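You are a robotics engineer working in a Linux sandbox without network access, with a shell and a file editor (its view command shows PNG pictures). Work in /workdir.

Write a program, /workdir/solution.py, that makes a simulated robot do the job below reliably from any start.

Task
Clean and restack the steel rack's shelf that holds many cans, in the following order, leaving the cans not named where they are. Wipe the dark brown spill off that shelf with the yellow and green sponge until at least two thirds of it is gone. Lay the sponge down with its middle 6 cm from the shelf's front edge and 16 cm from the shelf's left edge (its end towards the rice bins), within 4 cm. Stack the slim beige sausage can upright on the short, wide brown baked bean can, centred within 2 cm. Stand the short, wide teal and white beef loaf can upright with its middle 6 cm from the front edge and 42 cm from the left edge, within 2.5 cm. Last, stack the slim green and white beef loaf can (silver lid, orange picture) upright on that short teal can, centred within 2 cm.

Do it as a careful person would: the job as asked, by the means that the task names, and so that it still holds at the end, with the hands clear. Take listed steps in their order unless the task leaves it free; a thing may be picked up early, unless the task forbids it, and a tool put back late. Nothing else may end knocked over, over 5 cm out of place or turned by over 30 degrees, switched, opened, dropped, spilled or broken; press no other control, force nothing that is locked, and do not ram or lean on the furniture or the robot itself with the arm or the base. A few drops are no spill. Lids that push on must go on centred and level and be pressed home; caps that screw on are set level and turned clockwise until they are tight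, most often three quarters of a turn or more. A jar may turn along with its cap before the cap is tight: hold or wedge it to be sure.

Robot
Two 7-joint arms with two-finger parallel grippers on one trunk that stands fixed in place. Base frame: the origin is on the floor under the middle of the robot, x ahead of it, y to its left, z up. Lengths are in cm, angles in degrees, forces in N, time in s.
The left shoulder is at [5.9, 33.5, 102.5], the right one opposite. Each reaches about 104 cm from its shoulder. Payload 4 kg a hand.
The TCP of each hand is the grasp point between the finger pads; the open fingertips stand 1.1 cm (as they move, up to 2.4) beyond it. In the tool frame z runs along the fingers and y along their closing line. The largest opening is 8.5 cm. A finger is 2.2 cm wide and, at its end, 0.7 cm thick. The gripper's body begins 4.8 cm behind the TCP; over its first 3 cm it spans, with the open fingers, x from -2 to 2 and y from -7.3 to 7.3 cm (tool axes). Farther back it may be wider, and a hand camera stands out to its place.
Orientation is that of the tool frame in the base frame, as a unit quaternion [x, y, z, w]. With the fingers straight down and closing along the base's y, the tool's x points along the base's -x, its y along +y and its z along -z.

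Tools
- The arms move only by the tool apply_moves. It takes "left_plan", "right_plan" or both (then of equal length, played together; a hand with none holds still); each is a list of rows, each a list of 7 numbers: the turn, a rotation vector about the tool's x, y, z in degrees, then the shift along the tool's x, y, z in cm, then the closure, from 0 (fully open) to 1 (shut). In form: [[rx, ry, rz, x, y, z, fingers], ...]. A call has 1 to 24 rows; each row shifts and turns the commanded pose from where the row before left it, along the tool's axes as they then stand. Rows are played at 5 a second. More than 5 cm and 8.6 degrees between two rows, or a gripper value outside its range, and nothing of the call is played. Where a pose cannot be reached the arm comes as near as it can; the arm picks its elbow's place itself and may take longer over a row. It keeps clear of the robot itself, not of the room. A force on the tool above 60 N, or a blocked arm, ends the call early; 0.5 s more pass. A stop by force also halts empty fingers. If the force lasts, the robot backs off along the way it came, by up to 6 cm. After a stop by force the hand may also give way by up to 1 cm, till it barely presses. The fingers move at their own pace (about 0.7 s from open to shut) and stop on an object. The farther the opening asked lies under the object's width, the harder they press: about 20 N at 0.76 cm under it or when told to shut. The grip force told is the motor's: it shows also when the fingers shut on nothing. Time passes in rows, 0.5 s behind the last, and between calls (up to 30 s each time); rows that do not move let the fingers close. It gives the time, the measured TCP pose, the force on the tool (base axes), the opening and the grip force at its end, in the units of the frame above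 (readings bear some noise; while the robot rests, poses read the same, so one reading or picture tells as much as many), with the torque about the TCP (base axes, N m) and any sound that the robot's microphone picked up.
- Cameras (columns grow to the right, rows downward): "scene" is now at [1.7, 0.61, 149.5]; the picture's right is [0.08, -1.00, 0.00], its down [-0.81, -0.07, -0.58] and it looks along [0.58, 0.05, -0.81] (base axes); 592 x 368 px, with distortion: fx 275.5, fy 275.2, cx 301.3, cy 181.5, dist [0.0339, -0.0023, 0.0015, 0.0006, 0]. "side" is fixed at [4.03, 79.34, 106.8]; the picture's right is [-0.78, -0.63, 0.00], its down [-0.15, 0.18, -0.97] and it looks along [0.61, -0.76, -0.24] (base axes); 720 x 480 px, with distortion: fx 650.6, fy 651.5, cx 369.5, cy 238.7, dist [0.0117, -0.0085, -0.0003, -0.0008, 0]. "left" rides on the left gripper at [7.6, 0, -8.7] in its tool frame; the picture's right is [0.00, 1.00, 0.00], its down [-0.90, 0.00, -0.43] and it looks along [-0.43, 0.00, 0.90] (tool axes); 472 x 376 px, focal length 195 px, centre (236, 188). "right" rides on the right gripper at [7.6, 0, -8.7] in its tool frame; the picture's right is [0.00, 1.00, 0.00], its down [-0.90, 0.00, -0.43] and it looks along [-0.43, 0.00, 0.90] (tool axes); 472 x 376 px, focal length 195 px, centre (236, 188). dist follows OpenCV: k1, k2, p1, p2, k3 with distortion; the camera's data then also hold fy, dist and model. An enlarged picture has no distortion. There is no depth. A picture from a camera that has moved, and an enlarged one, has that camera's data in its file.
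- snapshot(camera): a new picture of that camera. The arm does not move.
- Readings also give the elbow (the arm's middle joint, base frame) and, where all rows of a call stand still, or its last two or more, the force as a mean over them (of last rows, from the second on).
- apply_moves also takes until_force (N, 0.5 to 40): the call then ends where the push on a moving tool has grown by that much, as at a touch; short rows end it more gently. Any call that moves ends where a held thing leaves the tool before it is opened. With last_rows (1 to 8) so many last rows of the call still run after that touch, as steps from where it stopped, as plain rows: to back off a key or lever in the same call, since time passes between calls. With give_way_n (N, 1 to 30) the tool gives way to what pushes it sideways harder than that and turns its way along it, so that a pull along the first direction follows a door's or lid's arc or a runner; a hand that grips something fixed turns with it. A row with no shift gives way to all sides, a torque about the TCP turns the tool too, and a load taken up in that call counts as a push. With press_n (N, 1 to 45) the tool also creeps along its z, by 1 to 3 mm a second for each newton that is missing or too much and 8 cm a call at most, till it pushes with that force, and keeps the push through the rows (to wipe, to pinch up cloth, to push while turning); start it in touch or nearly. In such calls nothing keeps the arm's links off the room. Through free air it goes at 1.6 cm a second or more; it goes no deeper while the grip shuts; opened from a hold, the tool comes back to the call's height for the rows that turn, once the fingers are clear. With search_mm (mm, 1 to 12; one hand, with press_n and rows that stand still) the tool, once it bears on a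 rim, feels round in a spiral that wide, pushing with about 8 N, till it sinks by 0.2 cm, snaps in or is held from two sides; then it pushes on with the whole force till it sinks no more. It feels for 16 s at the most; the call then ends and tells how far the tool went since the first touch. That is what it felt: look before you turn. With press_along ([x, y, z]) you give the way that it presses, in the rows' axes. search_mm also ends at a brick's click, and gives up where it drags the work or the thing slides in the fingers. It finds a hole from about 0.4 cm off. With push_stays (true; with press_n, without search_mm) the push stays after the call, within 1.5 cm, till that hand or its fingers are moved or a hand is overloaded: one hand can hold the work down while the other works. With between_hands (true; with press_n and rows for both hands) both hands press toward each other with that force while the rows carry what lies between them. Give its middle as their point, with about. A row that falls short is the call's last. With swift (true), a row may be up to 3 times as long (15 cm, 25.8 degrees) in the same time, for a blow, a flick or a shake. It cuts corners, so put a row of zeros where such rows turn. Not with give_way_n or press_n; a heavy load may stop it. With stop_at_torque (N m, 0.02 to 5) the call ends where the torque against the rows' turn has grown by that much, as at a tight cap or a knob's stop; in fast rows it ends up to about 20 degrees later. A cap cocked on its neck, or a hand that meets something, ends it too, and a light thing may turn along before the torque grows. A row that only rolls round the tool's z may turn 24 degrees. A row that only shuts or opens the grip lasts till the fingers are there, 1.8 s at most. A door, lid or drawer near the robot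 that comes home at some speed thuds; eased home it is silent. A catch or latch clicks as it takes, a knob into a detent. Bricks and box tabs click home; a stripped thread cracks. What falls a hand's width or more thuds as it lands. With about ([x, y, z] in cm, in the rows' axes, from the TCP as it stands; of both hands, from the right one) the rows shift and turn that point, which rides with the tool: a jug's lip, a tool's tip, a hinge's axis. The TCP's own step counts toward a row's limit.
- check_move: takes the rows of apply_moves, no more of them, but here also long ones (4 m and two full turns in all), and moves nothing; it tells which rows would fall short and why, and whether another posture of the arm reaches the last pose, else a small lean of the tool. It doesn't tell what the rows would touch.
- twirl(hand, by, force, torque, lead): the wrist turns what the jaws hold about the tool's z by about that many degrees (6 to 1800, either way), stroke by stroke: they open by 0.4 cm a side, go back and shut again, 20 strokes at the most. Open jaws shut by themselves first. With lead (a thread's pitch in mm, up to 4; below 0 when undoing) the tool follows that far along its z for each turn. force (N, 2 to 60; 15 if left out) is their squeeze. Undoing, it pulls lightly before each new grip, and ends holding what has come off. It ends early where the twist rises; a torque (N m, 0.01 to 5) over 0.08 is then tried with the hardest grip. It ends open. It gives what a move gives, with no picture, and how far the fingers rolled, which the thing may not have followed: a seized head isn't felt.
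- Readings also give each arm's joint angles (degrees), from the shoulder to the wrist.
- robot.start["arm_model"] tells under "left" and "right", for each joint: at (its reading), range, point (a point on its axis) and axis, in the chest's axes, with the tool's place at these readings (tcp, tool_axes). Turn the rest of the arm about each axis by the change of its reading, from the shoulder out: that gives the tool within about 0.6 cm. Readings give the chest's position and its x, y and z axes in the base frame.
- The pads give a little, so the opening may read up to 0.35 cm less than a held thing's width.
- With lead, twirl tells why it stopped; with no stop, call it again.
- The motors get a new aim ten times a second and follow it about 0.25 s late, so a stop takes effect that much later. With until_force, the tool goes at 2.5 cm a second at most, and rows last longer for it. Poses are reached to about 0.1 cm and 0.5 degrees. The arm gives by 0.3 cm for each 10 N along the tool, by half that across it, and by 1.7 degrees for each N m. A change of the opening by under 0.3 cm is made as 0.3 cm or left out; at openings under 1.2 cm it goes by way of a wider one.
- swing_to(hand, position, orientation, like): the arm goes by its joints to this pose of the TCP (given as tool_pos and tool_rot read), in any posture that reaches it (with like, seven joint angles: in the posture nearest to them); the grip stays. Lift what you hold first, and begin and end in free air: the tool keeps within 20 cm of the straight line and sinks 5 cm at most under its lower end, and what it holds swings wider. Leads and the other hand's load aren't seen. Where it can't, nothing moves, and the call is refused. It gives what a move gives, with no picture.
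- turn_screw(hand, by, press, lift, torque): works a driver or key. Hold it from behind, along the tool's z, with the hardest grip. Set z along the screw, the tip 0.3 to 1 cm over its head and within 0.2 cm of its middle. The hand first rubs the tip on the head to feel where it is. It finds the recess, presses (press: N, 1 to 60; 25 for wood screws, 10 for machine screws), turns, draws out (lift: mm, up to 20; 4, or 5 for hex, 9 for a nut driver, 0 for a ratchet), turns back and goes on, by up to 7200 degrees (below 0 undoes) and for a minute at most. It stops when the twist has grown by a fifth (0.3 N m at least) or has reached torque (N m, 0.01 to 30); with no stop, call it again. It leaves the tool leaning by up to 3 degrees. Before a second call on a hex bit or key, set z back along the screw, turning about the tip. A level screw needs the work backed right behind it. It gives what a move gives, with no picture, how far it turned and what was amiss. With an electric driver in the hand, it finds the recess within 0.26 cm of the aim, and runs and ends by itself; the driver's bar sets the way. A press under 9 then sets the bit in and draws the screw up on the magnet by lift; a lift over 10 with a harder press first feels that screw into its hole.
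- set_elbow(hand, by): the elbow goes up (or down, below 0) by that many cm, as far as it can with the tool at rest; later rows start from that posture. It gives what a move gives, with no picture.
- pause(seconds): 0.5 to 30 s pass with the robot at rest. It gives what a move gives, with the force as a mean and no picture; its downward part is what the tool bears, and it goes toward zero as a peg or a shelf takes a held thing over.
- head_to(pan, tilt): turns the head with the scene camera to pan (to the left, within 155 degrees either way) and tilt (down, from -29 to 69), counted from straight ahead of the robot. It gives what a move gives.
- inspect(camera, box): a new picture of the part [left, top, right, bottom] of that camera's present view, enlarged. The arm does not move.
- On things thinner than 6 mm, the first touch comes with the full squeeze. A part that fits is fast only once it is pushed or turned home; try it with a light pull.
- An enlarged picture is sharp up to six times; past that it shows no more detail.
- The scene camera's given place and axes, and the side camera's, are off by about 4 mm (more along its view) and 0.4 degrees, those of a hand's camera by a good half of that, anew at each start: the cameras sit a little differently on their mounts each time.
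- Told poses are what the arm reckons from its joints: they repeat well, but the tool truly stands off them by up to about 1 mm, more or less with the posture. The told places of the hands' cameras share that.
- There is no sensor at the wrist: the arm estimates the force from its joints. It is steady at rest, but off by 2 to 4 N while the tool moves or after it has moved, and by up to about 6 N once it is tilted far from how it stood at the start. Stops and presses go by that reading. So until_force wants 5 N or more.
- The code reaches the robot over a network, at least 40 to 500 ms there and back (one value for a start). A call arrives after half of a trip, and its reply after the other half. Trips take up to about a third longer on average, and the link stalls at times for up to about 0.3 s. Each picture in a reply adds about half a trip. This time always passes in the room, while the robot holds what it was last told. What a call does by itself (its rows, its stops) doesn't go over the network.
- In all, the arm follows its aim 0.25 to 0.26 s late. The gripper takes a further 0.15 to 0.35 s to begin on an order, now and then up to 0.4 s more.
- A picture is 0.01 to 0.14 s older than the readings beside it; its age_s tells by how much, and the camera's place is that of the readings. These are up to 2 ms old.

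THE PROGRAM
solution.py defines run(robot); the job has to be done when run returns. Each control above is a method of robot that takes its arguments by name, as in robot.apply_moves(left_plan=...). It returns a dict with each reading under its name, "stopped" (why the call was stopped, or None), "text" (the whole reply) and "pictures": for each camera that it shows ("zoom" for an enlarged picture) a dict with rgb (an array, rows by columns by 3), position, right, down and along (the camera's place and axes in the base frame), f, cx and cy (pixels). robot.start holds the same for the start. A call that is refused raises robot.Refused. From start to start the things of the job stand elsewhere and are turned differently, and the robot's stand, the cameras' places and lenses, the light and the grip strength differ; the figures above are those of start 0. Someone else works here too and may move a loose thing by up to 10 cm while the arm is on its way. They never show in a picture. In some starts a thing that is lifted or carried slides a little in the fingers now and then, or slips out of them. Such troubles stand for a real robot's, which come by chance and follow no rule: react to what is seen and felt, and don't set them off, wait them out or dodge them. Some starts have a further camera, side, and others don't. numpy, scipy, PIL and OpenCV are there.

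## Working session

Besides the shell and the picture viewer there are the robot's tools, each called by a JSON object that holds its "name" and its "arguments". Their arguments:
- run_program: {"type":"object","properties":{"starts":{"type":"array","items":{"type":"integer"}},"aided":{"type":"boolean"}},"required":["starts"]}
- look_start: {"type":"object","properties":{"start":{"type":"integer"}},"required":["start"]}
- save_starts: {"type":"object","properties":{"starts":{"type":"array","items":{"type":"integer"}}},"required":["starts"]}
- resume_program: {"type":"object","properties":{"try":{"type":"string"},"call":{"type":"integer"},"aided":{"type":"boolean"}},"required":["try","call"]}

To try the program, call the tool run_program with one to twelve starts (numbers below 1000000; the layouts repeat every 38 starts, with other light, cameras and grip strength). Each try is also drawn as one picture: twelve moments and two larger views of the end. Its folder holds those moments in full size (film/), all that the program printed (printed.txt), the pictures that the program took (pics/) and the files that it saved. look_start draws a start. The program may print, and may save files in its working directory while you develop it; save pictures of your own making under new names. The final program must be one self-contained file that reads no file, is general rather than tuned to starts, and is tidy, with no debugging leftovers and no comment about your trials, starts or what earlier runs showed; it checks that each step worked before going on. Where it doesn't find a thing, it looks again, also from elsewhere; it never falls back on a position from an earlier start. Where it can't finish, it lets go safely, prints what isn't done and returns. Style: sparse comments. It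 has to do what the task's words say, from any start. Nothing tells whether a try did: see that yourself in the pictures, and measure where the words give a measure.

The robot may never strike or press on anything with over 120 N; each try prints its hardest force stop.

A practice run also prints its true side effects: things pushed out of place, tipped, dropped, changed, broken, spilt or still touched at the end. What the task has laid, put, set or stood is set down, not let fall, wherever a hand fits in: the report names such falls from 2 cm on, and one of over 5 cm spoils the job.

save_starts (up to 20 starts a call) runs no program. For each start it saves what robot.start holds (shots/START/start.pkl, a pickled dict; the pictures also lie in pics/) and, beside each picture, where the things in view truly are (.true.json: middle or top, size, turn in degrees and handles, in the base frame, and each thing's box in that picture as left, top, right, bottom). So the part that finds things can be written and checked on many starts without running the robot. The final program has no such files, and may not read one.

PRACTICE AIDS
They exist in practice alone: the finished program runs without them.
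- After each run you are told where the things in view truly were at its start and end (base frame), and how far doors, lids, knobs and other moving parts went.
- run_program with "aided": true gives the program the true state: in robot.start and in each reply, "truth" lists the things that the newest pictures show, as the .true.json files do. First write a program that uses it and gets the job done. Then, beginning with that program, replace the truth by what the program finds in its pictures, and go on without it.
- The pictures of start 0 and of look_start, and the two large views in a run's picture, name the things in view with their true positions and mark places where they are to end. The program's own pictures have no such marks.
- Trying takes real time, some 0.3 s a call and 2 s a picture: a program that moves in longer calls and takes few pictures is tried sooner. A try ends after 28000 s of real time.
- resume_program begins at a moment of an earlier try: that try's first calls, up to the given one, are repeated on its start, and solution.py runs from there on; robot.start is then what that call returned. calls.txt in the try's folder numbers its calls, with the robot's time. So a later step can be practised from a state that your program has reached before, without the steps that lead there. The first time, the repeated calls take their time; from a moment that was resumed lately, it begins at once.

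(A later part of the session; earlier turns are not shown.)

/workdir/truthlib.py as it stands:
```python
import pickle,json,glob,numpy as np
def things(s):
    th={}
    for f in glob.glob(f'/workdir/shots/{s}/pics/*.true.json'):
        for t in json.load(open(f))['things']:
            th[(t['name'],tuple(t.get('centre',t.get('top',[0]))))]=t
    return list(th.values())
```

{"name": "run_program", "arguments": {"starts": [24,12,18,31,2,5,16,36,20,9], "aided": true}}

```text
start 24: the program ran to its end; ended at 340 s after 162 calls; force stops 0; side effects: none; picture: runs/010_start24/film.png
truly, at the start (base frame, cm): sponge middle [68.1, 48.6, 73.8]; rack can shelf top [80.1, 9.0, 72.2], turned -90.0 degrees; sausage can middle [76.3, -14.8, 76.6], turned -54.0 degrees; baked bean can middle [81.1, -5.2, 75.9], turned -60.0 degrees; family size beef loaf can middle [79.6, -21.7, 76.1], turned -116.0 degrees; small beef loaf can middle [82.0, 24.5, 76.6], turned -82.0 degrees
truly, at the end (base frame, cm): sponge middle [71.1, 38.7, 73.8]; rack can shelf top [80.1, 9.0, 72.2], turned -90.0 degrees; sausage can middle [80.9, -5.4, 84.1], turned -29.0 degrees; baked bean can middle [81.1, -5.2, 75.9], turned -60.0 degrees; family size beef loaf can middle [70.4, 12.8, 76.1], turned -101.0 degrees; small beef loaf can middle [70.6, 12.3, 84.4], turned -81.0 degrees; green pea can middle [82.4, 13.6, 76.6], turned -61.0 degrees; soy sauce sardine can middle [88.5, 20.0, 76.6], turned -53.0 degrees; brine sardine can middle [89.2, 9.0, 76.6], turned -49.0 degrees; mixed pea can middle [88.7, -18.2, 76.6], turned -68.0 degrees; brine sardine can middle [88.0, 35.9, 76.6], turned -41.0 degrees; tomato mackerel can middle [86.6, 5.8, 110.8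], turned -85.0 degrees; cane vinegar pouch middle [67.8, 1.4, 47.5], turned -90.0 degrees; soy sauce pouch middle [68.0, -8.2, 47.7], turned -90.0 degrees; white vinegar pouch middle [72.9, 0.9, 47.7], turned -90.0 degrees; dark soy pouch middle [73.2, -7.8, 47.4], turned -90.0 degrees
truly, parts that move: red rice glass lid turns from 0 (shut) to 122 (open) degrees: -0 at the start, -0 to -0 on the way, -0 at the end
done

start 12: the program ran to its end; ended at 304 s after 143 calls; force stops 0; side effects: none; picture: runs/010_start12/film.png
truly, at the start (base frame, cm): sponge middle [55.6, 34.4, 73.8]; rack can shelf top [65.1, 4.1, 72.2], turned -90.0 degrees; sausage can middle [61.3, -19.8, 76.6], turned -54.0 degrees; baked bean can middle [66.1, -10.2, 75.9], turned -60.0 degrees; family size beef loaf can middle [64.6, -26.7, 76.1], turned -116.0 degrees; small beef loaf can middle [67.0, 19.5, 76.6], turned -82.0 degrees; tomato mackerel can middle [71.6, 0.8, 110.8], turned -85.0 degrees; mixed pea can middle [73.7, -23.2, 76.6], turned -68.0 degrees; green pea can middle [67.4, 8.7, 76.6], turned -61.0 degrees
truly, at the end (base frame, cm): sponge middle [55.9, 34.0, 73.8]; rack can shelf top [65.1, 4.1, 72.2], turned -90.0 degrees; sausage can middle [66.0, -10.3, 84.1], turned -23.0 degrees; baked bean can middle [66.0, -10.2, 75.9], turned -60.0 degrees; family size beef loaf can middle [56.0, 8.2, 76.1], turned -99.0 degrees; small beef loaf can middle [55.0, 8.1, 84.4], turned -71.0 degrees; green pea can middle [67.4, 8.7, 76.6], turned -61.0 degrees; soy sauce sardine can middle [73.5, 15.1, 76.6], turned -53.0 degrees; brine sardine can middle [74.2, 4.0, 76.6], turned -49.0 degrees; brine sardine can middle [73.0,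 30.9, 76.6], turned -41.0 degrees; tomato mackerel can middle [71.6, 0.8, 110.8], turned -85.0 degrees; cane vinegar pouch middle [52.8, -3.6, 47.5], turned -90.0 degrees; soy sauce pouch middle [53.0, -13.2, 47.7], turned -90.0 degrees; chilli sardine can middle [73.4, 39.1, 76.6], turned -83.0 degrees; tomato sardine can middle [66.8, 43.6, 76.6], turned 21.0 degrees; mixed pea can middle [73.7, -23.2, 76.6], turned -68.0 degrees
truly, parts that move: radio volume knob turns from 0 (shut) to 270 (open) degrees: 0 at the start, 0 to 0 on the way, 0 at the end; red rice glass lid turns from 0 (shut) to 122 (open) degrees: -0 at the start, -0 to -0 on the way, -0 at the end
done

start 18: the program ran to its end; ended at 194 s after 104 calls; force stops 0; side effects: beef loaf can is still touched; picture: runs/010_start18/film.png
truly, at the start (base frame, cm): sponge middle [78.3, 25.1, 73.8]; rack can shelf top [80.0, -1.0, 72.2], turned -90.0 degrees; sausage can middle [76.3, -24.8, 76.6], turned -54.0 degrees; baked bean can middle [81.0, -15.2, 75.9], turned -60.0 degrees; family size beef loaf can middle [79.6, -31.7, 76.1], turned -116.0 degrees; small beef loaf can middle [82.0, 14.5, 76.6], turned -82.0 degrees; green pea can middle [82.4, 3.6, 76.6], turned -61.0 degrees; tomato mackerel can middle [86.6, -4.2, 110.8], turned -85.0 degrees; tomato sardine can middle [81.8, 38.5, 76.6], turned 21.0 degrees
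truly, at the end (base frame, cm): sponge middle [71.4, 29.0, 73.8]; rack can shelf top [80.0, -1.0, 72.2], turned -90.0 degrees; sausage can middle [80.9, -15.0, 84.1], turned -23.0 degrees; baked bean can middle [81.1, -15.2, 75.9], turned -60.0 degrees; family size beef loaf can middle [70.4, 2.7, 78.4], turned -99.0 degrees; small beef loaf can middle [82.0, 14.5, 76.6], turned -82.0 degrees; green pea can middle [82.4, 3.6, 76.6], turned -61.0 degrees; brine sardine can middle [89.2, -1.0, 76.6], turned -49.0 degrees; soy sauce sardine can middle [88.5, 10.0, 76.6], turned -53.0 degrees; brine sardine can middle [88.0, 25.9, 76.6], turned -41.0 degrees; tomato sardine can middle [81.8, 38.5, 76.6], turned 21.0 degrees; chilli sardine can middle [88.4, 34.1, 76.6], turned -83.0 degrees; white vinegar pouch middle [72.9, -9.1, 47.7], turned -90.0 degrees; cane vinegar pouch middle [67.8, -8.6, 47.5], turned -90.0 degrees; mixed pea can middle [88.7, -28.2, 76.6], turned -68.0 degrees; vermicelli pack middle [67.8, 38.5, 50.1], turned 0.0 degrees
truly, parts that move: scoop well glass lid turns from 0 (shut) to 122 (open) degrees: -0 at the start, -0 to -0 on the way, -0 at the end; red rice glass lid turns from 0 (shut) to 122 (open) degrees: -0 at the start, -0 to -0 on the way, -0 at the end
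EXC ValueError('max() iterable argument is empty')

start 31: the program ran to its end; ended at 325 s after 177 calls; force stops 0; side effects: bean can was pushed out of place; beef loaf can is still touched; picture: runs/010_start31/film.png
truly, at the start (base frame, cm): sponge middle [63.3, 31.2, 73.8]; rack can shelf top [65.1, 4.0, 72.2], turned -90.0 degrees; sausage can middle [61.3, -19.8, 76.6], turned -54.0 degrees; baked bean can middle [64.4, -10.1, 75.9], turned -95.0 degrees; family size beef loaf can middle [64.6, -26.7, 76.1], turned -116.0 degrees; small beef loaf can middle [67.0, 19.5, 76.6], turned -82.0 degrees; tomato mackerel can middle [71.6, 0.8, 110.8], turned -85.0 degrees; radio volume knob middle [62.1, 17.8, 143.8], turned to 0.0 degrees (shut 0.0, open 270.0); radio tuning knob middle [62.1, 13.1, 143.8], turned to 0.0 degrees (shut 0.0, open 270.0); instant noodle cup middle [67.0, -10.0, 142.3], turned -98.0 degrees; instant noodle cup middle [67.0, -20.5, 142.3], turned -88.0 degrees; green pea can middle [67.4, 8.6, 76.6], turned -61.0 degrees; instant noodle cup middle [67.0, -31.0, 142.3], turned -78.0 degrees; radio middle [67.2, 23.0, 147.8], turned -90.0 degrees
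truly, at the end (base frame, cm): sponge middle [56.2, 34.2, 73.8]; rack can shelf top [65.1, 4.0, 72.2], turned -90.0 degrees; sausage can middle [65.4, -4.6, 84.1], turned -72.0 degrees; baked bean can middle [65.6, -4.6, 75.9], turned -141.0 degrees; family size beef loaf can middle [55.9, 22.3, 80.1], turned -81.0 degrees; small beef loaf can middle [67.0, 19.5, 76.6], turned -82.0 degrees; green pea can middle [67.4, 8.6, 76.6], turned -61.0 degrees; soy sauce sardine can middle [73.5, 15.0, 76.6], turned -53.0 degrees; brine sardine can middle [73.0, 30.9, 76.6], turned -41.0 degrees; tomato sardine can middle [66.8, 43.5, 76.6], turned 21.0 degrees; chilli sardine can middle [73.4, 39.1, 76.6], turned -83.0 degrees; brine sardine can middle [74.2, 4.0, 76.6], turned -49.0 degrees; vermicelli pack middle [52.8, 43.5, 50.1], turned 0.0 degrees; red rice glass lid middle [44.0, 71.4, 80.0], turned to -0.0 degrees (shut 0.0, open 122.0); cooking oil bag middle [57.9, 19.8, 41.8], turned -91.0 degrees; cooking oil bag middle [51.7, 20.3, 41.8], turned -90.0 degrees
truly, parts that move: radio volume knob turns from 0 (shut) to 270 (open) degrees: 0 at the start, 0 to 0 on the way, 0 at the end; radio tuning knob turns from 0 (shut) to 270 (open) degrees: 0 at the start, 0 to 0 on the way, 0 at the end; red rice glass lid turns from 0 (shut) to 122 (open) degrees: -0 at the start, -0 to -0 on the way, -0 at the end
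EXC Failed('nothing bore the teal beef loaf can')

start 2: the program ran to its end; ended at 234 s after 155 calls; force stops 0; side effects: none; picture: runs/010_start2/film.png
truly, at the start (base frame, cm): sponge middle [66.2, 34.1, 73.8]; rack can shelf top [75.1, 4.1, 72.2], turned -90.0 degrees; sausage can middle [71.3, -19.8, 76.6], turned -54.0 degrees; baked bean can middle [78.0, -7.5, 75.9], turned 89.0 degrees; family size beef loaf can middle [74.6, -26.7, 76.1], turned -116.0 degrees; small beef loaf can middle [77.0, 19.5, 76.6], turned -82.0 degrees; tomato mackerel can middle [81.6, 0.8, 110.8], turned -85.0 degrees; mixed pea can middle [83.7, -23.2, 76.6], turned -68.0 degrees; green pea can middle [77.4, 8.7, 76.6], turned -61.0 degrees
truly, at the end (base frame, cm): sponge middle [66.0, 33.9, 73.8]; rack can shelf top [75.1, 4.1, 72.2], turned -90.0 degrees; sausage can middle [78.2, -7.1, 84.1], turned -27.0 degrees; baked bean can middle [78.0, -7.5, 75.9], turned 89.0 degrees; family size beef loaf can middle [65.8, 7.6, 76.1], turned -98.0 degrees; small beef loaf can middle [65.9, 7.7, 84.4], turned -93.0 degrees; green pea can middle [77.4, 8.7, 76.6], turned -61.0 degrees; soy sauce sardine can middle [83.5, 15.1, 76.6], turned -53.0 degrees; brine sardine can middle [84.2, 4.0, 76.6], turned -49.0 degrees; brine sardine can middle [83.0, 30.9, 76.6], turned -41.0 degrees; mixed pea can middle [83.7, -23.2, 76.6], turned -68.0 degrees; tomato mackerel can middle [81.6, 0.8, 110.8], turned -85.0 degrees; cane vinegar pouch middle [62.8, -3.6, 47.5], turned -90.0 degrees; soy sauce pouch middle [63.0, -13.2, 47.7], turned -90.0 degrees; white vinegar pouch middle [67.9, -4.1, 47.7], turned -90.0 degrees; dark soy pouch middle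 [68.2, -12.8, 47.4], turned -90.0 degrees
truly, parts that move: red rice glass lid turns from 0 (shut) to 122 (open) degrees: -0 at the start, -0 to -0 on the way, -0 at the end
done

start 5: the program ran to its end; ended at 295 s after 176 calls; force stops 0; side effects: none; picture: runs/010_start5/film.png
truly, at the start (base frame, cm): sponge middle [75.6, 34.2, 73.8]; rack can shelf top [85.1, 4.0, 72.2], turned -90.0 degrees; sausage can middle [81.3, -19.8, 76.6], turned -54.0 degrees; baked bean can middle [86.0, -10.2, 75.9], turned -60.0 degrees; family size beef loaf can middle [84.6, -26.7, 76.1], turned -116.0 degrees; small beef loaf can middle [87.0, 19.5, 76.6], turned -82.0 degrees; scoop well glass lid middle [23.9, 71.3, 80.0], turned to -0.0 degrees (shut 0.0, open 122.0); red rice glass lid middle [64.0, 71.4, 80.0], turned to -0.0 degrees (shut 0.0, open 122.0); empty sticky rice well lid middle [23.9, 102.4, 89.9], turned to -0.0 degrees (shut 0.0, open 80.0)
truly, at the end (base frame, cm): sponge middle [76.0, 34.2, 73.8]; rack can shelf top [85.1, 4.0, 72.2], turned -90.0 degrees; sausage can middle [81.3, -19.8, 76.6], turned -54.0 degrees; baked bean can middle [86.0, -10.2, 75.9], turned -60.0 degrees; family size beef loaf can middle [84.6, -26.7, 76.1], turned -116.0 degrees; small beef loaf can middle [87.0, 19.5, 76.6], turned -82.0 degrees; mixed pea can middle [93.7, -23.2, 76.6], turned -68.0 degrees; green pea can middle [87.4, 8.6, 76.6], turned -61.0 degrees; brine sardine can middle [94.2, 4.0, 76.6], turned -49.0 degrees; soy sauce pouch middle [73.0, -13.2, 47.7], turned -90.0 degrees; tuna can middle [94.3, -36.7, 75.1], turned -121.0 degrees; cane vinegar pouch middle [72.8, -3.6, 47.5], turned -90.0 degrees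; dark soy pouch middle [78.2, -12.8, 47.4], turned -90.0 degrees; soy sauce sardine can middle [93.5, 15.0, 76.6], turned -53.0 degrees; white vinegar pouch middle [77.9, -4.1, 47.7], turned -90.0 degrees; ketchup pouch middle [76.6, -22.5, 46.8], turned -85.0 degrees
truly, parts that move: scoop well glass lid turns from 0 (shut) to 122 (open) degrees: -0 at the start, -0 to -0 on the way, -0 at the end; red rice glass lid turns from 0 (shut) to 122 (open) degrees: -0 at the start, -0 to -0 on the way, -0 at the end; empty sticky rice well lid turns from 0 (shut) to 80 (open) degrees: -0 at the start, -0 to -0 on the way, -0 at the end
EXC Failed('the sausage can was not found')

start 16: the program ran to its end; ended at 269 s after 128 calls; force stops 0; side effects: none; picture: runs/010_start16/film.png
truly, at the start (base frame, cm): sponge middle [60.6, 21.2, 73.8]; rack can shelf top [70.0, -1.0, 72.2], turned -90.0 degrees; sausage can middle [66.3, -24.8, 76.6], turned -54.0 degrees; baked bean can middle [72.5, -14.4, 75.9], turned -20.0 degrees; family size beef loaf can middle [69.6, -31.7, 76.1], turned -116.0 degrees; small beef loaf can middle [72.0, 14.5, 76.6], turned -82.0 degrees; tomato mackerel can middle [76.6, -4.2, 110.8], turned -85.0 degrees; mixed pea can middle [78.7, -28.2, 76.6], turned -68.0 degrees; green pea can middle [72.4, 3.6, 76.6], turned -61.0 degrees; brine sardine can middle [79.2, -1.0, 76.6], turned -49.0 degrees; tuna can middle [79.3, -41.7, 75.1], turned -121.0 degrees
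truly, at the end (base frame, cm): sponge middle [61.2, 28.9, 73.8]; rack can shelf top [70.0, -1.0, 72.2], turned -90.0 degrees; sausage can middle [72.1, -14.7, 84.1], turned -23.0 degrees; baked bean can middle [72.5, -14.4, 75.9], turned -20.0 degrees; family size beef loaf can middle [60.6, 2.9, 76.1], turned -99.0 degrees; small beef loaf can middle [60.4, 3.0, 84.4], turned -82.0 degrees; green pea can middle [72.4, 3.6, 76.6], turned -61.0 degrees; soy sauce sardine can middle [78.5, 10.0, 76.6], turned -53.0 degrees; brine sardine can middle [79.2, -1.0, 76.6], turned -49.0 degrees; mixed pea can middle [78.7, -28.2, 76.6], turned -68.0 degrees; brine sardine can middle [78.0, 25.9, 76.6], turned -41.0 degrees; tomato mackerel can middle [76.6, -4.2, 110.8], turned -85.0 degrees; cane vinegar pouch middle [57.8, -8.6, 47.5], turned -90.0 degrees; soy sauce pouch middle [58.0, -18.2, 47.7], turned -90.0 degrees; white vinegar pouch middle [62.9, -9.1, 47.7], turned -90.0 degrees; dark soy pouch middle [63.2, -17.8, 47.4], turned -90.0 degrees
truly, parts that move: radio volume knob turns from 0 (shut) to 270 (open) degrees: 0 at the start, 0 to 0 on the way, 0 at the end; radio tuning knob turns from 0 (shut) to 270 (open) degrees: 0 at the start, 0 to 0 on the way, 0 at the end; red rice glass lid turns from 0 (shut) to 122 (open) degrees: -0 at the start, -0 to -0 on the way, -0 at the end; scoop well glass lid turns from 0 (shut) to 122 (open) degrees: -0 at the start, -0 to -0 on the way, -0 at the end
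done

start 36: the program ran to its end; ended at 189 s after 110 calls; force stops 0; side effects: none; picture: runs/010_start36/film.png
truly, at the start (base frame, cm): sponge middle [69.9, 31.2, 73.8]; rack can shelf top [80.0, -1.0, 72.2], turned -90.0 degrees; sausage can middle [76.3, -24.8, 76.6], turned -54.0 degrees; baked bean can middle [79.4, -14.2, 75.9], turned 132.0 degrees; family size beef loaf can middle [79.6, -31.7, 76.1], turned -116.0 degrees; small beef loaf can middle [82.0, 14.5, 76.6], turned -82.0 degrees; scoop well glass lid middle [18.9, 66.3, 80.0], turned to -0.0 degrees (shut 0.0, open 122.0); red rice glass lid middle [59.0, 66.4, 80.0], turned to -0.0 degrees (shut 0.0, open 122.0)
truly, at the end (base frame, cm): sponge middle [71.3, 28.7, 73.8]; rack can shelf top [80.0, -1.0, 72.2], turned -90.0 degrees; sausage can middle [79.3, -14.3, 84.1], turned -34.0 degrees; baked bean can middle [79.4, -14.2, 75.9], turned 132.0 degrees; family size beef loaf can middle [71.0, 2.7, 76.1], turned -100.0 degrees; small beef loaf can middle [82.0, 14.5, 76.6], turned -81.0 degrees; soy sauce sardine can middle [88.5, 10.0, 76.6], turned -53.0 degrees; brine sardine can middle [88.0, 25.9, 76.6], turned -41.0 degrees; green pea can middle [82.4, 3.6, 76.6], turned -61.0 degrees; brine sardine can middle [89.2, -1.0, 76.6], turned -49.0 degrees; chilli sardine can middle [88.4, 34.1, 76.6], turned -83.0 degrees; tomato sardine can middle [81.8, 38.5, 76.6], turned 21.0 degrees; mixed pea can middle [88.7, -28.2, 76.6], turned -68.0 degrees; cooking oil bag middle [79.2, 15.1, 41.8], turned -90.0 degrees; cooking oil bag middle [85.4, 14.9, 41.8], turned -90.0 degrees; cane vinegar pouch middle [67.8, -8.6, 47.5], turned -90.0 degrees
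truly, parts that move: scoop well glass lid turns from 0 (shut) to 122 (open) degrees: -0 at the start, -0 to -0 on the way, -0 at the end; red rice glass lid turns from 0 (shut) to 122 (open) degrees: -0 at the start, -0 to -0 on the way, -0 at the end
EXC Failed('no free way to the green beef loaf can')

start 20: the program ran to its end; ended at 204 s after 120 calls; force stops 0; side effects: none; picture: runs/010_start20/film.png
truly, at the start (base frame, cm): sponge middle [65.2, 39.5, 73.8]; rack can shelf top [75.1, 4.0, 72.2], turned -90.0 degrees; sausage can middle [71.3, -19.8, 76.6], turned -54.0 degrees; baked bean can middle [74.6, -1.6, 75.9], turned 2.0 degrees; family size beef loaf can middle [74.6, -26.7, 76.1], turned -116.0 degrees; small beef loaf can middle [77.0, 19.5, 76.6], turned -82.0 degrees; tomato mackerel can middle [81.6, 0.8, 110.8], turned -85.0 degrees; green pea can middle [77.4, 8.6, 76.6], turned -61.0 degrees; soy sauce sardine can middle [83.5, 15.0, 76.6], turned -53.0 degrees; brine sardine can middle [83.0, 30.9, 76.6], turned -41.0 degrees; tomato sardine can middle [76.8, 43.5, 76.6], turned 21.0 degrees
truly, at the end (base frame, cm): sponge middle [66.2, 34.0, 73.8]; rack can shelf top [75.1, 4.0, 72.2], turned -90.0 degrees; sausage can middle [74.5, -1.8, 84.1], turned -18.0 degrees; baked bean can middle [74.6, -1.6, 75.9], turned 2.0 degrees; family size beef loaf can middle [66.1, 7.8, 76.1], turned -99.0 degrees; small beef loaf can middle [66.1, 8.3, 84.4], turned -83.0 degrees; green pea can middle [77.4, 8.6, 76.6], turned -61.0 degrees; brine sardine can middle [84.2, 4.0, 76.6], turned -49.0 degrees; soy sauce sardine can middle [83.5, 15.0, 76.6], turned -53.0 degrees; mixed pea can middle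 [83.7, -23.2, 76.6], turned -68.0 degrees; brine sardine can middle [83.0, 30.9, 76.6], turned -41.0 degrees; tomato mackerel can middle [81.6, 0.8, 110.8], turned -85.0 degrees; cane vinegar pouch middle [62.8, -3.6, 47.5], turned -90.0 degrees; white vinegar pouch middle [67.9, -4.1, 47.7], turned -90.0 degrees; soy sauce pouch middle [63.0, -13.2, 47.7], turned -90.0 degrees; dark soy pouch middle [68.2, -12.8, 47.4], turned -90.0 degrees
truly, parts that move: red rice glass lid turns from 0 (shut) to 122 (open) degrees: -0 at the start, -0 to -0 on the way, -0 at the end
done

start 9: the program ran to its end; ended at 283 s after 161 calls; force stops 0; side effects: none; picture: runs/010_start9/film.png
truly, at the start (base frame, cm): sponge middle [76.1, 34.3, 73.8]; rack can shelf top [85.1, 4.0, 72.2], turned -90.0 degrees; sausage can middle [81.3, -19.8, 76.6], turned -54.0 degrees; baked bean can middle [84.1, -7.9, 75.9], turned 141.0 degrees; family size beef loaf can middle [84.6, -26.7, 76.1], turned -116.0 degrees; small beef loaf can middle [87.0, 19.5, 76.6], turned -82.0 degrees; scoop well glass lid middle [23.9, 71.3, 80.0], turned to -0.0 degrees (shut 0.0, open 122.0)
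truly, at the end (base frame, cm): sponge middle [76.1, 34.1, 73.8]; rack can shelf top [85.1, 4.0, 72.2], turned -90.0 degrees; sausage can middle [84.5, -7.8, 84.1], turned -27.0 degrees; baked bean can middle [84.1, -7.9, 75.9], turned 141.0 degrees; family size beef loaf can middle [75.8, 8.1, 76.1], turned -116.0 degrees; small beef loaf can middle [75.9, 7.9, 84.4], turned -81.0 degrees; green pea can middle [87.4, 8.6, 76.6], turned -61.0 degrees; soy sauce sardine can middle [93.5, 15.0, 76.6], turned -53.0 degrees; brine sardine can middle [94.2, 4.0, 76.6], turned -49.0 degrees; brine sardine can middle [93.0, 30.9, 76.6], turned -41.0 degrees; mixed pea can middle [93.7, -23.2, 76.6], turned -68.0 degrees; tomato mackerel can middle [91.6, 0.8, 110.8], turned -85.0 degrees; cane vinegar pouch middle [72.8, -3.6, 47.5], turned -90.0 degrees; soy sauce pouch middle [73.0, -13.2, 47.7], turned -90.0 degrees; white vinegar pouch middle [77.9, -4.1, 47.7], turned -90.0 degrees; dark soy pouch middle [78.2, -12.8, 47.4], turned -90.0 degrees
truly, parts that move: scoop well glass lid turns from 0 (shut) to 122 (open) degrees: -0 at the start, -0 to -0 on the way, -0 at the end; red rice glass lid turns from 0 (shut) to 122 (open) degrees: -0 at the start, -0 to -0 on the way, -0 at the end
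done
```

```bash
cd /workdir; python ev.py runs/010*
```

```text
010_start12 F50 |lo S6:11 b.63/0.16 s.42/0.00 t.33/0.00 |wi W12/32 W0/32 |la |st |st |st S3:12 #128H0.57[-0.7  0.1  0.3]e[-0.3 -0.   0.3] #131H0.48[ 0.8 -0.1 -0.1]e[0.1 0.  0.2] #136H0.51[ 1.4 -0.1 -0.1]e[ 1.  -0.1  0. ]
010_start16 F55 |lo S6:12 b.52/0.16 g.26/-0.07 s.41/0.02 t.25/0.00 |wi W10/29 W0/29 |la |st |st #97H0.53[ 0.6 -0.  -0.4]e[ 0.7 -0.  -0.3] |st #115H0.59[ 0.2 -0.1 -0.7]e[ 0.5 -0.2 -0.7]Traceback (most recent call last):
  File "/workdir/ev.py", line 16, in <module>
    o.append(f'S{k[1]}:{k[2]}'+(' '+' '.join(f'{a[0]}{b[1:]}/{c}' for a,b,c in sorted(nm)) if first else '' if len(nm)==4 else ''.join(a[0] for a,_,_ in nm))); first=False
                 ~^^^
TypeError: 'NoneType' object is not subscriptable
```

```bash
cd /workdir && ls && ls src && wc -l src/*.py && cat ev.py && cat build.sh && ls runs | tail -20
```

```text
avg.py
build.sh
ed.py
ev.py
iktest.py
mock.py
mont.py
pics
replay.py
runs
shots
solution.py
src
start0
summ.py
summ2.py
t_cans.py
t_col.py
t_draw.py
t_lab.py
t_null.py
t_ov.py
t_plan.py
t_rim.py
t_shelf.py
t_sp.py
t_wb.py
truthlib.py
v
explore1.py
kin0.py
p00_head.py
p10_view.py
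p20_shelf.py
p25_things.py
p30_cans.py
p35_sponge.py
p40_arm.py
p45_space.py
p50_mover.py
p55_transfer.py
p60_watch.py
p70_job.py
x_cans.py
x_log.py
x_run1.py
x_run2.py
x_survey.py
   39 src/explore1.py
   78 src/kin0.py
   68 src/p00_head.py
  101 src/p10_view.py
   64 src/p20_shelf.py
   73 src/p25_things.py
  157 src/p30_cans.py
   71 src/p35_sponge.py
  254 src/p40_arm.py
  122 src/p45_space.py
  110 src/p50_mover.py
  191 src/p55_transfer.py
  133 src/p60_watch.py
  203 src/p70_job.py
   32 src/x_cans.py
   18 src/x_log.py
   33 src/x_run1.py
   45 src/x_run2.py
   19 src/x_survey.py
 1811 total
"""compact outcome of dev runs"""
import sys,pickle,re,numpy as np
from truthlib import things
np.set_printoptions(precision=1,suppress=True,linewidth=200)
for run in sys.argv[1:]:
    L=open(run+'/log.txt').read().split('\n'); s=int(run.split('start')[1]); top=[t for t in things(s%38) if t['name']=='rack can shelf'][0]['top']; F,Y=top[0]-15,top[1]+46
    o=[]; n=0; first=True; held=False
    for l in L:
        m=re.match(r'  #(\d+)',l)
        if m:
            n=int(m[1])
            if 'stopped' in l and 'as much as' not in l: o.append(f'#{n} STOP')
        elif l.startswith('STEP'): o.append('|'+l.split()[1][:2])
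        elif 'STOCK' in l:
            k=re.search(r'(\d+) views (\d+) cans',l); nm=re.findall(r'(\w+) +(-?\d\.\d\d)/(-?\d\.\d\d)',l)
            o.append(f'S{k[1]}:{k[2]}'+(' '+' '.join(f'{a[0]}{b[1:]}/{c}' for a,b,c in sorted(nm)) if first else '' if len(nm)==4 else ''.join(a[0] for a,_,_ in nm))); first=False
        elif 'WIPED' in l: o.append('W%.0f/%.0f'%(float(l.split()[1]),float(l.split()[3])))
        elif 'TROUBLE' in l and 'print' not in l: o.append(f'#{n}!'+l[12:].replace('stopped in row','')[:48])
        elif 'GONE' in l: o.append(f'#{n} v'+l.split()[2]+' GONE '+re.search(r"\[\((.*)\)\]",l)[1][:60])
        elif 'held fit' in l:
            v=[np.array(x.split(),float) for x in re.findall(r'\[([^\]]*)\]',l)]; mt=float(l.split()[2])
            if np.linalg.norm(v[0])>.7 or np.linalg.norm(v[3])>.7 or mt<.42: o.append(f'#{n}H{mt}{v[0]}e{v[3]}')
    print(run[5:],f'F{F:.0f}',' '.join(o))
cd /workdir/src; cat p[0-7]*.py x_log.py x_run2.py > ../solution.py
007_start11
007_start3
007_start5
008_start20
008_start25
008_start7
009_start11
009_start20
009_start24
009_start7
010_start12
010_start16
010_start18
010_start2
010_start20
010_start24
010_start31
010_start36
010_start5
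010_start9
```

```bash
cd /workdir && cat src/p00_head.py src/p10_view.py src/p20_shelf.py src/p25_things.py
```

```text
"""Wipe the can shelf of the steel rack and restack its cans. Lengths in cm, angles in degrees."""
import itertools
from collections import Counter, namedtuple
from dataclasses import dataclass, field, replace

import cv2
import numpy as np
from scipy.spatial.distance import cdist
from scipy.spatial.transform import Rotation

UP = np.array([0.0, 0.0, 1.0])

SHELF_HEIGHT, SHELF_WIDTH, SHELF_DEPTH = 72.2, 92.0, 30.0
SHELF_PITCH, BEAM, POST = 33.0, 4.4, 3.0
SHELF_COLOUR = np.array([86.0, 75.0, 64.0])
SPONGE_SIZE = (9.0, 6.0, 3.2)
SPONGE, SAUSAGE, BEANS = "sponge", "sausage can", "baked bean can"
TEAL, GREEN = "teal beef loaf can", "green beef loaf can"

# Places are (distance from the front edge, distance from the left edge).
SPONGE_PLACE = (6.0, 16.0)
TEAL_PLACE = (6.0, 42.0)


class Failed(Exception):
    """A step could not be carried out."""


def unit(vector):
    return vector / (np.linalg.norm(vector, axis=-1, keepdims=True) + 1e-9)


def level(heading):
    return np.array([np.cos(np.radians(heading)), np.sin(np.radians(heading)), 0.0])


def turn_about(axis, degrees):
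    return Rotation.from_rotvec(np.radians(degrees) * np.asarray(axis)).as_matrix()


def apart(a, b):
    """Horizontal distance."""
    return float(np.hypot(*(np.asarray(a) - b)[:2]))


def half_turn(angle):
    """The direction of a line, from -90 to 90."""
    return (angle + 90) % 180 - 90


def between(values, low, high):
    return (values > low) & (values < high)


def climb(score, start, steps, rounds=4):
    """Pattern search for the highest score; score takes a batch of parameter rows."""
    best, steps = np.array(start, float), np.array(steps, float)
    pattern = np.array(list(itertools.product((0, -1, 1), repeat=len(best))))
    for _ in range(rounds):
        for _ in range(4):
            values = score(best + pattern * steps)
            pick = int(np.argmax(values))
            best = best + pattern[pick] * steps
            if pick == 0:
                break
        steps = steps / 2
    return best, float(values[pick])


BALL = unit(np.array([way for way in itertools.product((-1.0, 0.0, 1.0), repeat=3) if any(way)]))


class View:
    """A picture with its camera; the balls and the cargo mark the robot and what it holds."""

    def __init__(self, pic, balls=(), cargo=()):
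        self.pic = pic
        self.rgb = np.asarray(pic["rgb"], np.float32)
        self.eye = np.asarray(pic["position"], float)
        self.axes = np.array([pic["right"], pic["down"], pic["along"]], float)
        self.gain, self.edge_maps = np.ones(3), {}
        self.robot_depth = np.full(self.rgb.shape[:2], 999, np.float32)
        for ball in sorted(balls, key=lambda ball: -np.linalg.norm(ball[:3] - self.eye)):
            if (ball[:3] - self.eye) @ self.axes[2] > ball[3] + 1:
                self.paint(self.robot_depth, ball[:3] + (ball[3] + 0.2) * BALL, 0)
        self.hide_behind(cargo)
        self.robot_depth = self.depth

    def paint(self, image, points, value, grow=1):
        hull = cv2.convexHull(np.clip(np.round(self.project(points)), -3000, 3000).astype(np.int32))
        cv2.fillConvexPoly(image, hull, float(value))
        cv2.polylines(image, [hull], True, float(value), grow)

    def hide_behind(self, things):
        self.depth = self.robot_depth.copy()
        for thing in things:
            if (thing.middle - self.eye) @ self.axes[2] > 3:
                layer = np.full_like(self.depth, 999)
                self.paint(layer, thing.outline(), apart(thing.middle, self.eye), 3)
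                self.depth = np.minimum(self.depth, layer)

    def sees(self, points):
        uv = self.project(points)
        depth = self.read(self.depth, uv, cv2.INTER_NEAREST)
        return self.shows(uv, 2) & (np.linalg.norm((points - self.eye)[..., :2], axis=-1) < depth)

    def project(self, points):
        pic = self.pic
        local = (np.asarray(points, float) - self.eye) @ self.axes.T
        depth = np.maximum(local[..., 2], 0.05)
        x, y = local[..., 0] / depth, local[..., 1] / depth
        if pic.get("dist") is not None:
            k1, k2, p1, p2, k3 = pic["dist"]
            r2 = np.minimum(x * x + y * y, 4.0)
            gain = 1 + r2 * (k1 + r2 * (k2 + r2 * k3))
            x, y = (x * gain + 2 * p1 * x * y + p2 * (r2 + 2 * x * x),
                    y * gain + 2 * p2 * x * y + p1 * (r2 + 2 * y * y))
        return np.stack([pic["cx"] - 0.5 + pic["f"] * x,
                         pic["cy"] - 0.5 + pic.get("fy", pic["f"]) * y], -1)

    def shows(self, uv, border=1):
        rows, cols = self.rgb.shape[:2]
        return ((uv[..., 0] >= border) & (uv[..., 0] <= cols - 1 - border)
                & (uv[..., 1] >= border) & (uv[..., 1] <= rows - 1 - border))

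    @staticmethod
    def read(image, uv, mode=cv2.INTER_LINEAR):
        flat = np.clip(uv.reshape(-1, 2), -5, 5000).astype(np.float32)
        count = len(flat)
        flat = np.pad(flat, ((0, -count % 1024), (0, 0))).reshape(-1, 1024, 2)
        values = cv2.remap(image, flat, None, mode)
        return values.reshape(-1, *image.shape[2:])[:count].reshape(*uv.shape[:-1], *image.shape[2:])

    def balance(self, shelf):
        """Take out the camera's brightness and colour cast, going by the shelf's own colour."""
        points = shelf.grid(1.0)
        points = points[self.sees(points)]
        if len(points) > 60:
            self.gain = SHELF_COLOUR / (np.median(self.read(self.rgb, self.project(points)), 0) + 1)

    def colours(self, points):
        """Hue in degrees, saturation, and brightness as a multiple of the shelf's."""
        rgb = self.read(self.rgb, self.project(points)) * self.gain / SHELF_COLOUR.max()
        hsv = cv2.cvtColor(rgb.reshape(1, -1, 3).astype(np.float32), cv2.COLOR_RGB2HSV)
        return np.moveaxis(hsv.reshape(rgb.shape), -1, 0)

    def edge_map(self, blur):
        """Locally normalised colour gradients, as vectors at twice their angle."""
        if not self.edge_maps:
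            image = cv2.GaussianBlur(16 * np.sqrt(self.rgb + 6), (0, 0), 0.8)
            gx, gy = (cv2.Scharr(image, cv2.CV_32F, *order) / 32 for order in ((1, 0), (0, 1)))
            xx, yy, xy = (gx * gx).mean(2), (gy * gy).mean(2), (gx * gy).mean(2)
            size = np.sqrt(xx + yy) + 1e-3
            scale = 0.6 * size + 0.6 * cv2.GaussianBlur(size, (0, 0), 3) + 1.0
            self.edge_maps[0] = np.dstack([xx - yy, 2 * xy]) / (size * scale)[..., None]
        if blur not in self.edge_maps:
            self.edge_maps[blur] = cv2.GaussianBlur(self.edge_maps[0], (0, 0), blur)
        return self.edge_maps[blur]

    def edges(self, points, tangents, blur=0):
        """How well picture edges run along the tangents at these points, and which points show."""
        uv = self.project(points)
        run = unit(self.project(points + 0.05 * tangents) - uv)
        found = self.read(self.edge_map(blur), uv)
        match = (found[..., 0] * (run[..., 1] ** 2 - run[..., 0] ** 2)
                 - found[..., 1] * 2 * run[..., 0] * run[..., 1])
        shown = self.sees(points)
        return match * shown, shown


class Shelf:
    """The can shelf, given by its front left corner and its turn."""

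    def __init__(self, x, y, yaw=0.0):
        self.corner, self.yaw = np.array([x, y, SHELF_HEIGHT]), yaw
        self.axes = np.array([level(yaw), level(yaw - 90), UP])

    def point(self, depth, across, height=0.0):
        return self.corner + np.stack(np.broadcast_arrays(depth, across, height), -1) @ self.axes

    def local(self, points):
        return (np.asarray(points) - self.corner) @ self.axes.T

    def grid(self, step):
        return self.point(*np.meshgrid(np.arange(0.8, SHELF_DEPTH - 1, step), np.arange(2, SHELF_WIDTH - 2, step)))


def rack_outline(levels, spacing):
    """Points on the rack's long edges and their directions, in the shelf's axes."""
    low, high = min(levels) * SHELF_PITCH - 10, max(max(levels), 0.8) * SHELF_PITCH
    lines = [((-0.3, across, low), (-0.3, across, high))
             for across in (-0.3, POST, SHELF_WIDTH - POST, SHELF_WIDTH + 0.3)]
    for top in np.array(levels) * SHELF_PITCH:
        lines += [((0, POST, z), (0, SHELF_WIDTH - POST, z)) for z in (top, top - BEAM)]
        if 0 <= top <= SHELF_PITCH:
            lines += [((POST, across, top), (SHELF_DEPTH - POST, across, top)) for across in (0, SHELF_WIDTH)]
            lines.append(((SHELF_DEPTH, POST, top), (SHELF_DEPTH, SHELF_WIDTH - POST, top)))
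    points, tangents = [], []
    for a, b in np.array(lines):
        count = int(np.linalg.norm(b - a) / spacing) + 1
        points.append(np.linspace(a, b, count))
        tangents.append(np.tile(unit(b - a), (count, 1)))
    return np.vstack(points), np.vstack(tangents)


def rack_match(views, outline, poses, blur):
    shelves = [Shelf(*pose) for pose in poses]
    axes = np.array([shelf.axes for shelf in shelves])
    points = np.array([shelf.corner for shelf in shelves])[:, None] + outline[0] @ axes
    return np.mean([view.edges(points, outline[1] @ axes, blur)[0].mean(1) for view in views], 0)


def find_shelf(views):
    """Search head pictures for the rack; gives the can shelf and how well it matches."""
    poses = np.array(list(itertools.product(np.arange(40, 85, 1.5), np.arange(25, 75, 1.5), (-8, -4, 0, 4, 8))))
    coarse = rack_match(views, rack_outline((-1, 0, 1, 2), 8), poses, 2.0)
    outline = rack_outline((-1, 0, 1, 2), 2)
    fits = [climb(lambda rows: rack_match(views, outline, rows, 0.7), poses[i], (0.8, 0.8, 1.0))
            for i in np.argsort(-coarse)[:25]]
    pose, match = max(fits, key=lambda fit: fit[1])
    return Shelf(*pose), match


def refine_shelf(views, shelf):
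    """Fit the shelf to close pictures."""
    outline = rack_outline((0,), 1)
    nudges = np.arange(-3, 3.1, 0.5)
    poses = np.array([(shelf.corner[0] + x, shelf.corner[1] + y, shelf.yaw + yaw)
                      for x, y, yaw in itertools.product(nudges, nudges, (-1.2, 0, 1.2))])
    coarse = rack_match(views, outline, poses, 2.0)
    fits = [climb(lambda rows: rack_match(views, outline, rows, 1.0), poses[i], (0.3, 0.3, 0.3), 3)
            for i in np.argsort(-coarse)[:3]]
    return Shelf(*max(fits, key=lambda fit: fit[1])[0])


@dataclass(eq=False)
class Can:
    middle: np.ndarray
    radius: float
    height: float
    axis: np.ndarray = field(default_factory=UP.copy)
    name: str = ""
    match: float = 0.0
    label: Counter = field(default_factory=Counter)

    @property
    def size(self):
        return self.radius, self.height

    @property
    def foot(self):
        return self.middle - self.axis * self.height / 2

    @property
    def top(self):
        return self.middle + self.axis * self.height / 2

    def distance(self, points):
        offset = points - self.middle
        along = offset @ self.axis
        radial = np.sqrt(np.maximum((offset * offset).sum(-1) - along ** 2, 0)) - self.radius
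        along = np.abs(along) - self.height / 2
        return np.hypot(np.maximum(radial, 0), np.maximum(along, 0)) + np.minimum(np.maximum(radial, along), 0)

    def overlaps(self, other):
        return (apart(self.middle, other.middle) < self.radius + other.radius - 0.8
                and abs(self.middle[2] - other.middle[2]) < 4)

    def outline(self):
        first = unit(np.cross(self.axis, (0.6, 0.64, 0.48)))
        angles = np.radians(np.arange(0, 360, 22.5))[:, None]
        ring = self.radius * (np.cos(angles) * first + np.sin(angles) * np.cross(self.axis, first))
        return np.vstack([centre + ring for centre in (self.foot, self.middle, self.top)])

    def carried(self, start, end):
        turn = end.R @ start.R.T
        return replace(self, middle=end.p + turn @ (self.middle - start.p), axis=turn @ self.axis)


@dataclass(eq=False)
class Block:
    middle: np.ndarray
    yaw: float
    size: tuple = SPONGE_SIZE
    name, axis = SPONGE, UP

    @property
    def foot(self):
        return self.middle - UP * self.size[2] / 2

    def distance(self, points):
        half = np.array(self.size) / 2
        return box_distance((points - self.middle) @ turn_about(UP, self.yaw), -half, half)

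    def outline(self):
        rim = [(x, y, z) for x in np.linspace(-1, 1, 5) for y in np.linspace(-1, 1, 4) for z in (-1, 1)
               if max(abs(x), abs(y)) == 1]
        return self.middle + np.array(rim) * self.size / 2 @ turn_about(UP, self.yaw).T

    def carried(self, start, end):
        return Block(end.p + end.R @ start.R.T @ (self.middle - start.p), self.yaw + end.heading - start.heading)


def box_distance(points, low, high):
    outside = np.maximum(low - points, points - high)
    return np.linalg.norm(np.maximum(outside, 0), axis=-1) + np.minimum(outside.max(-1), 0)
```

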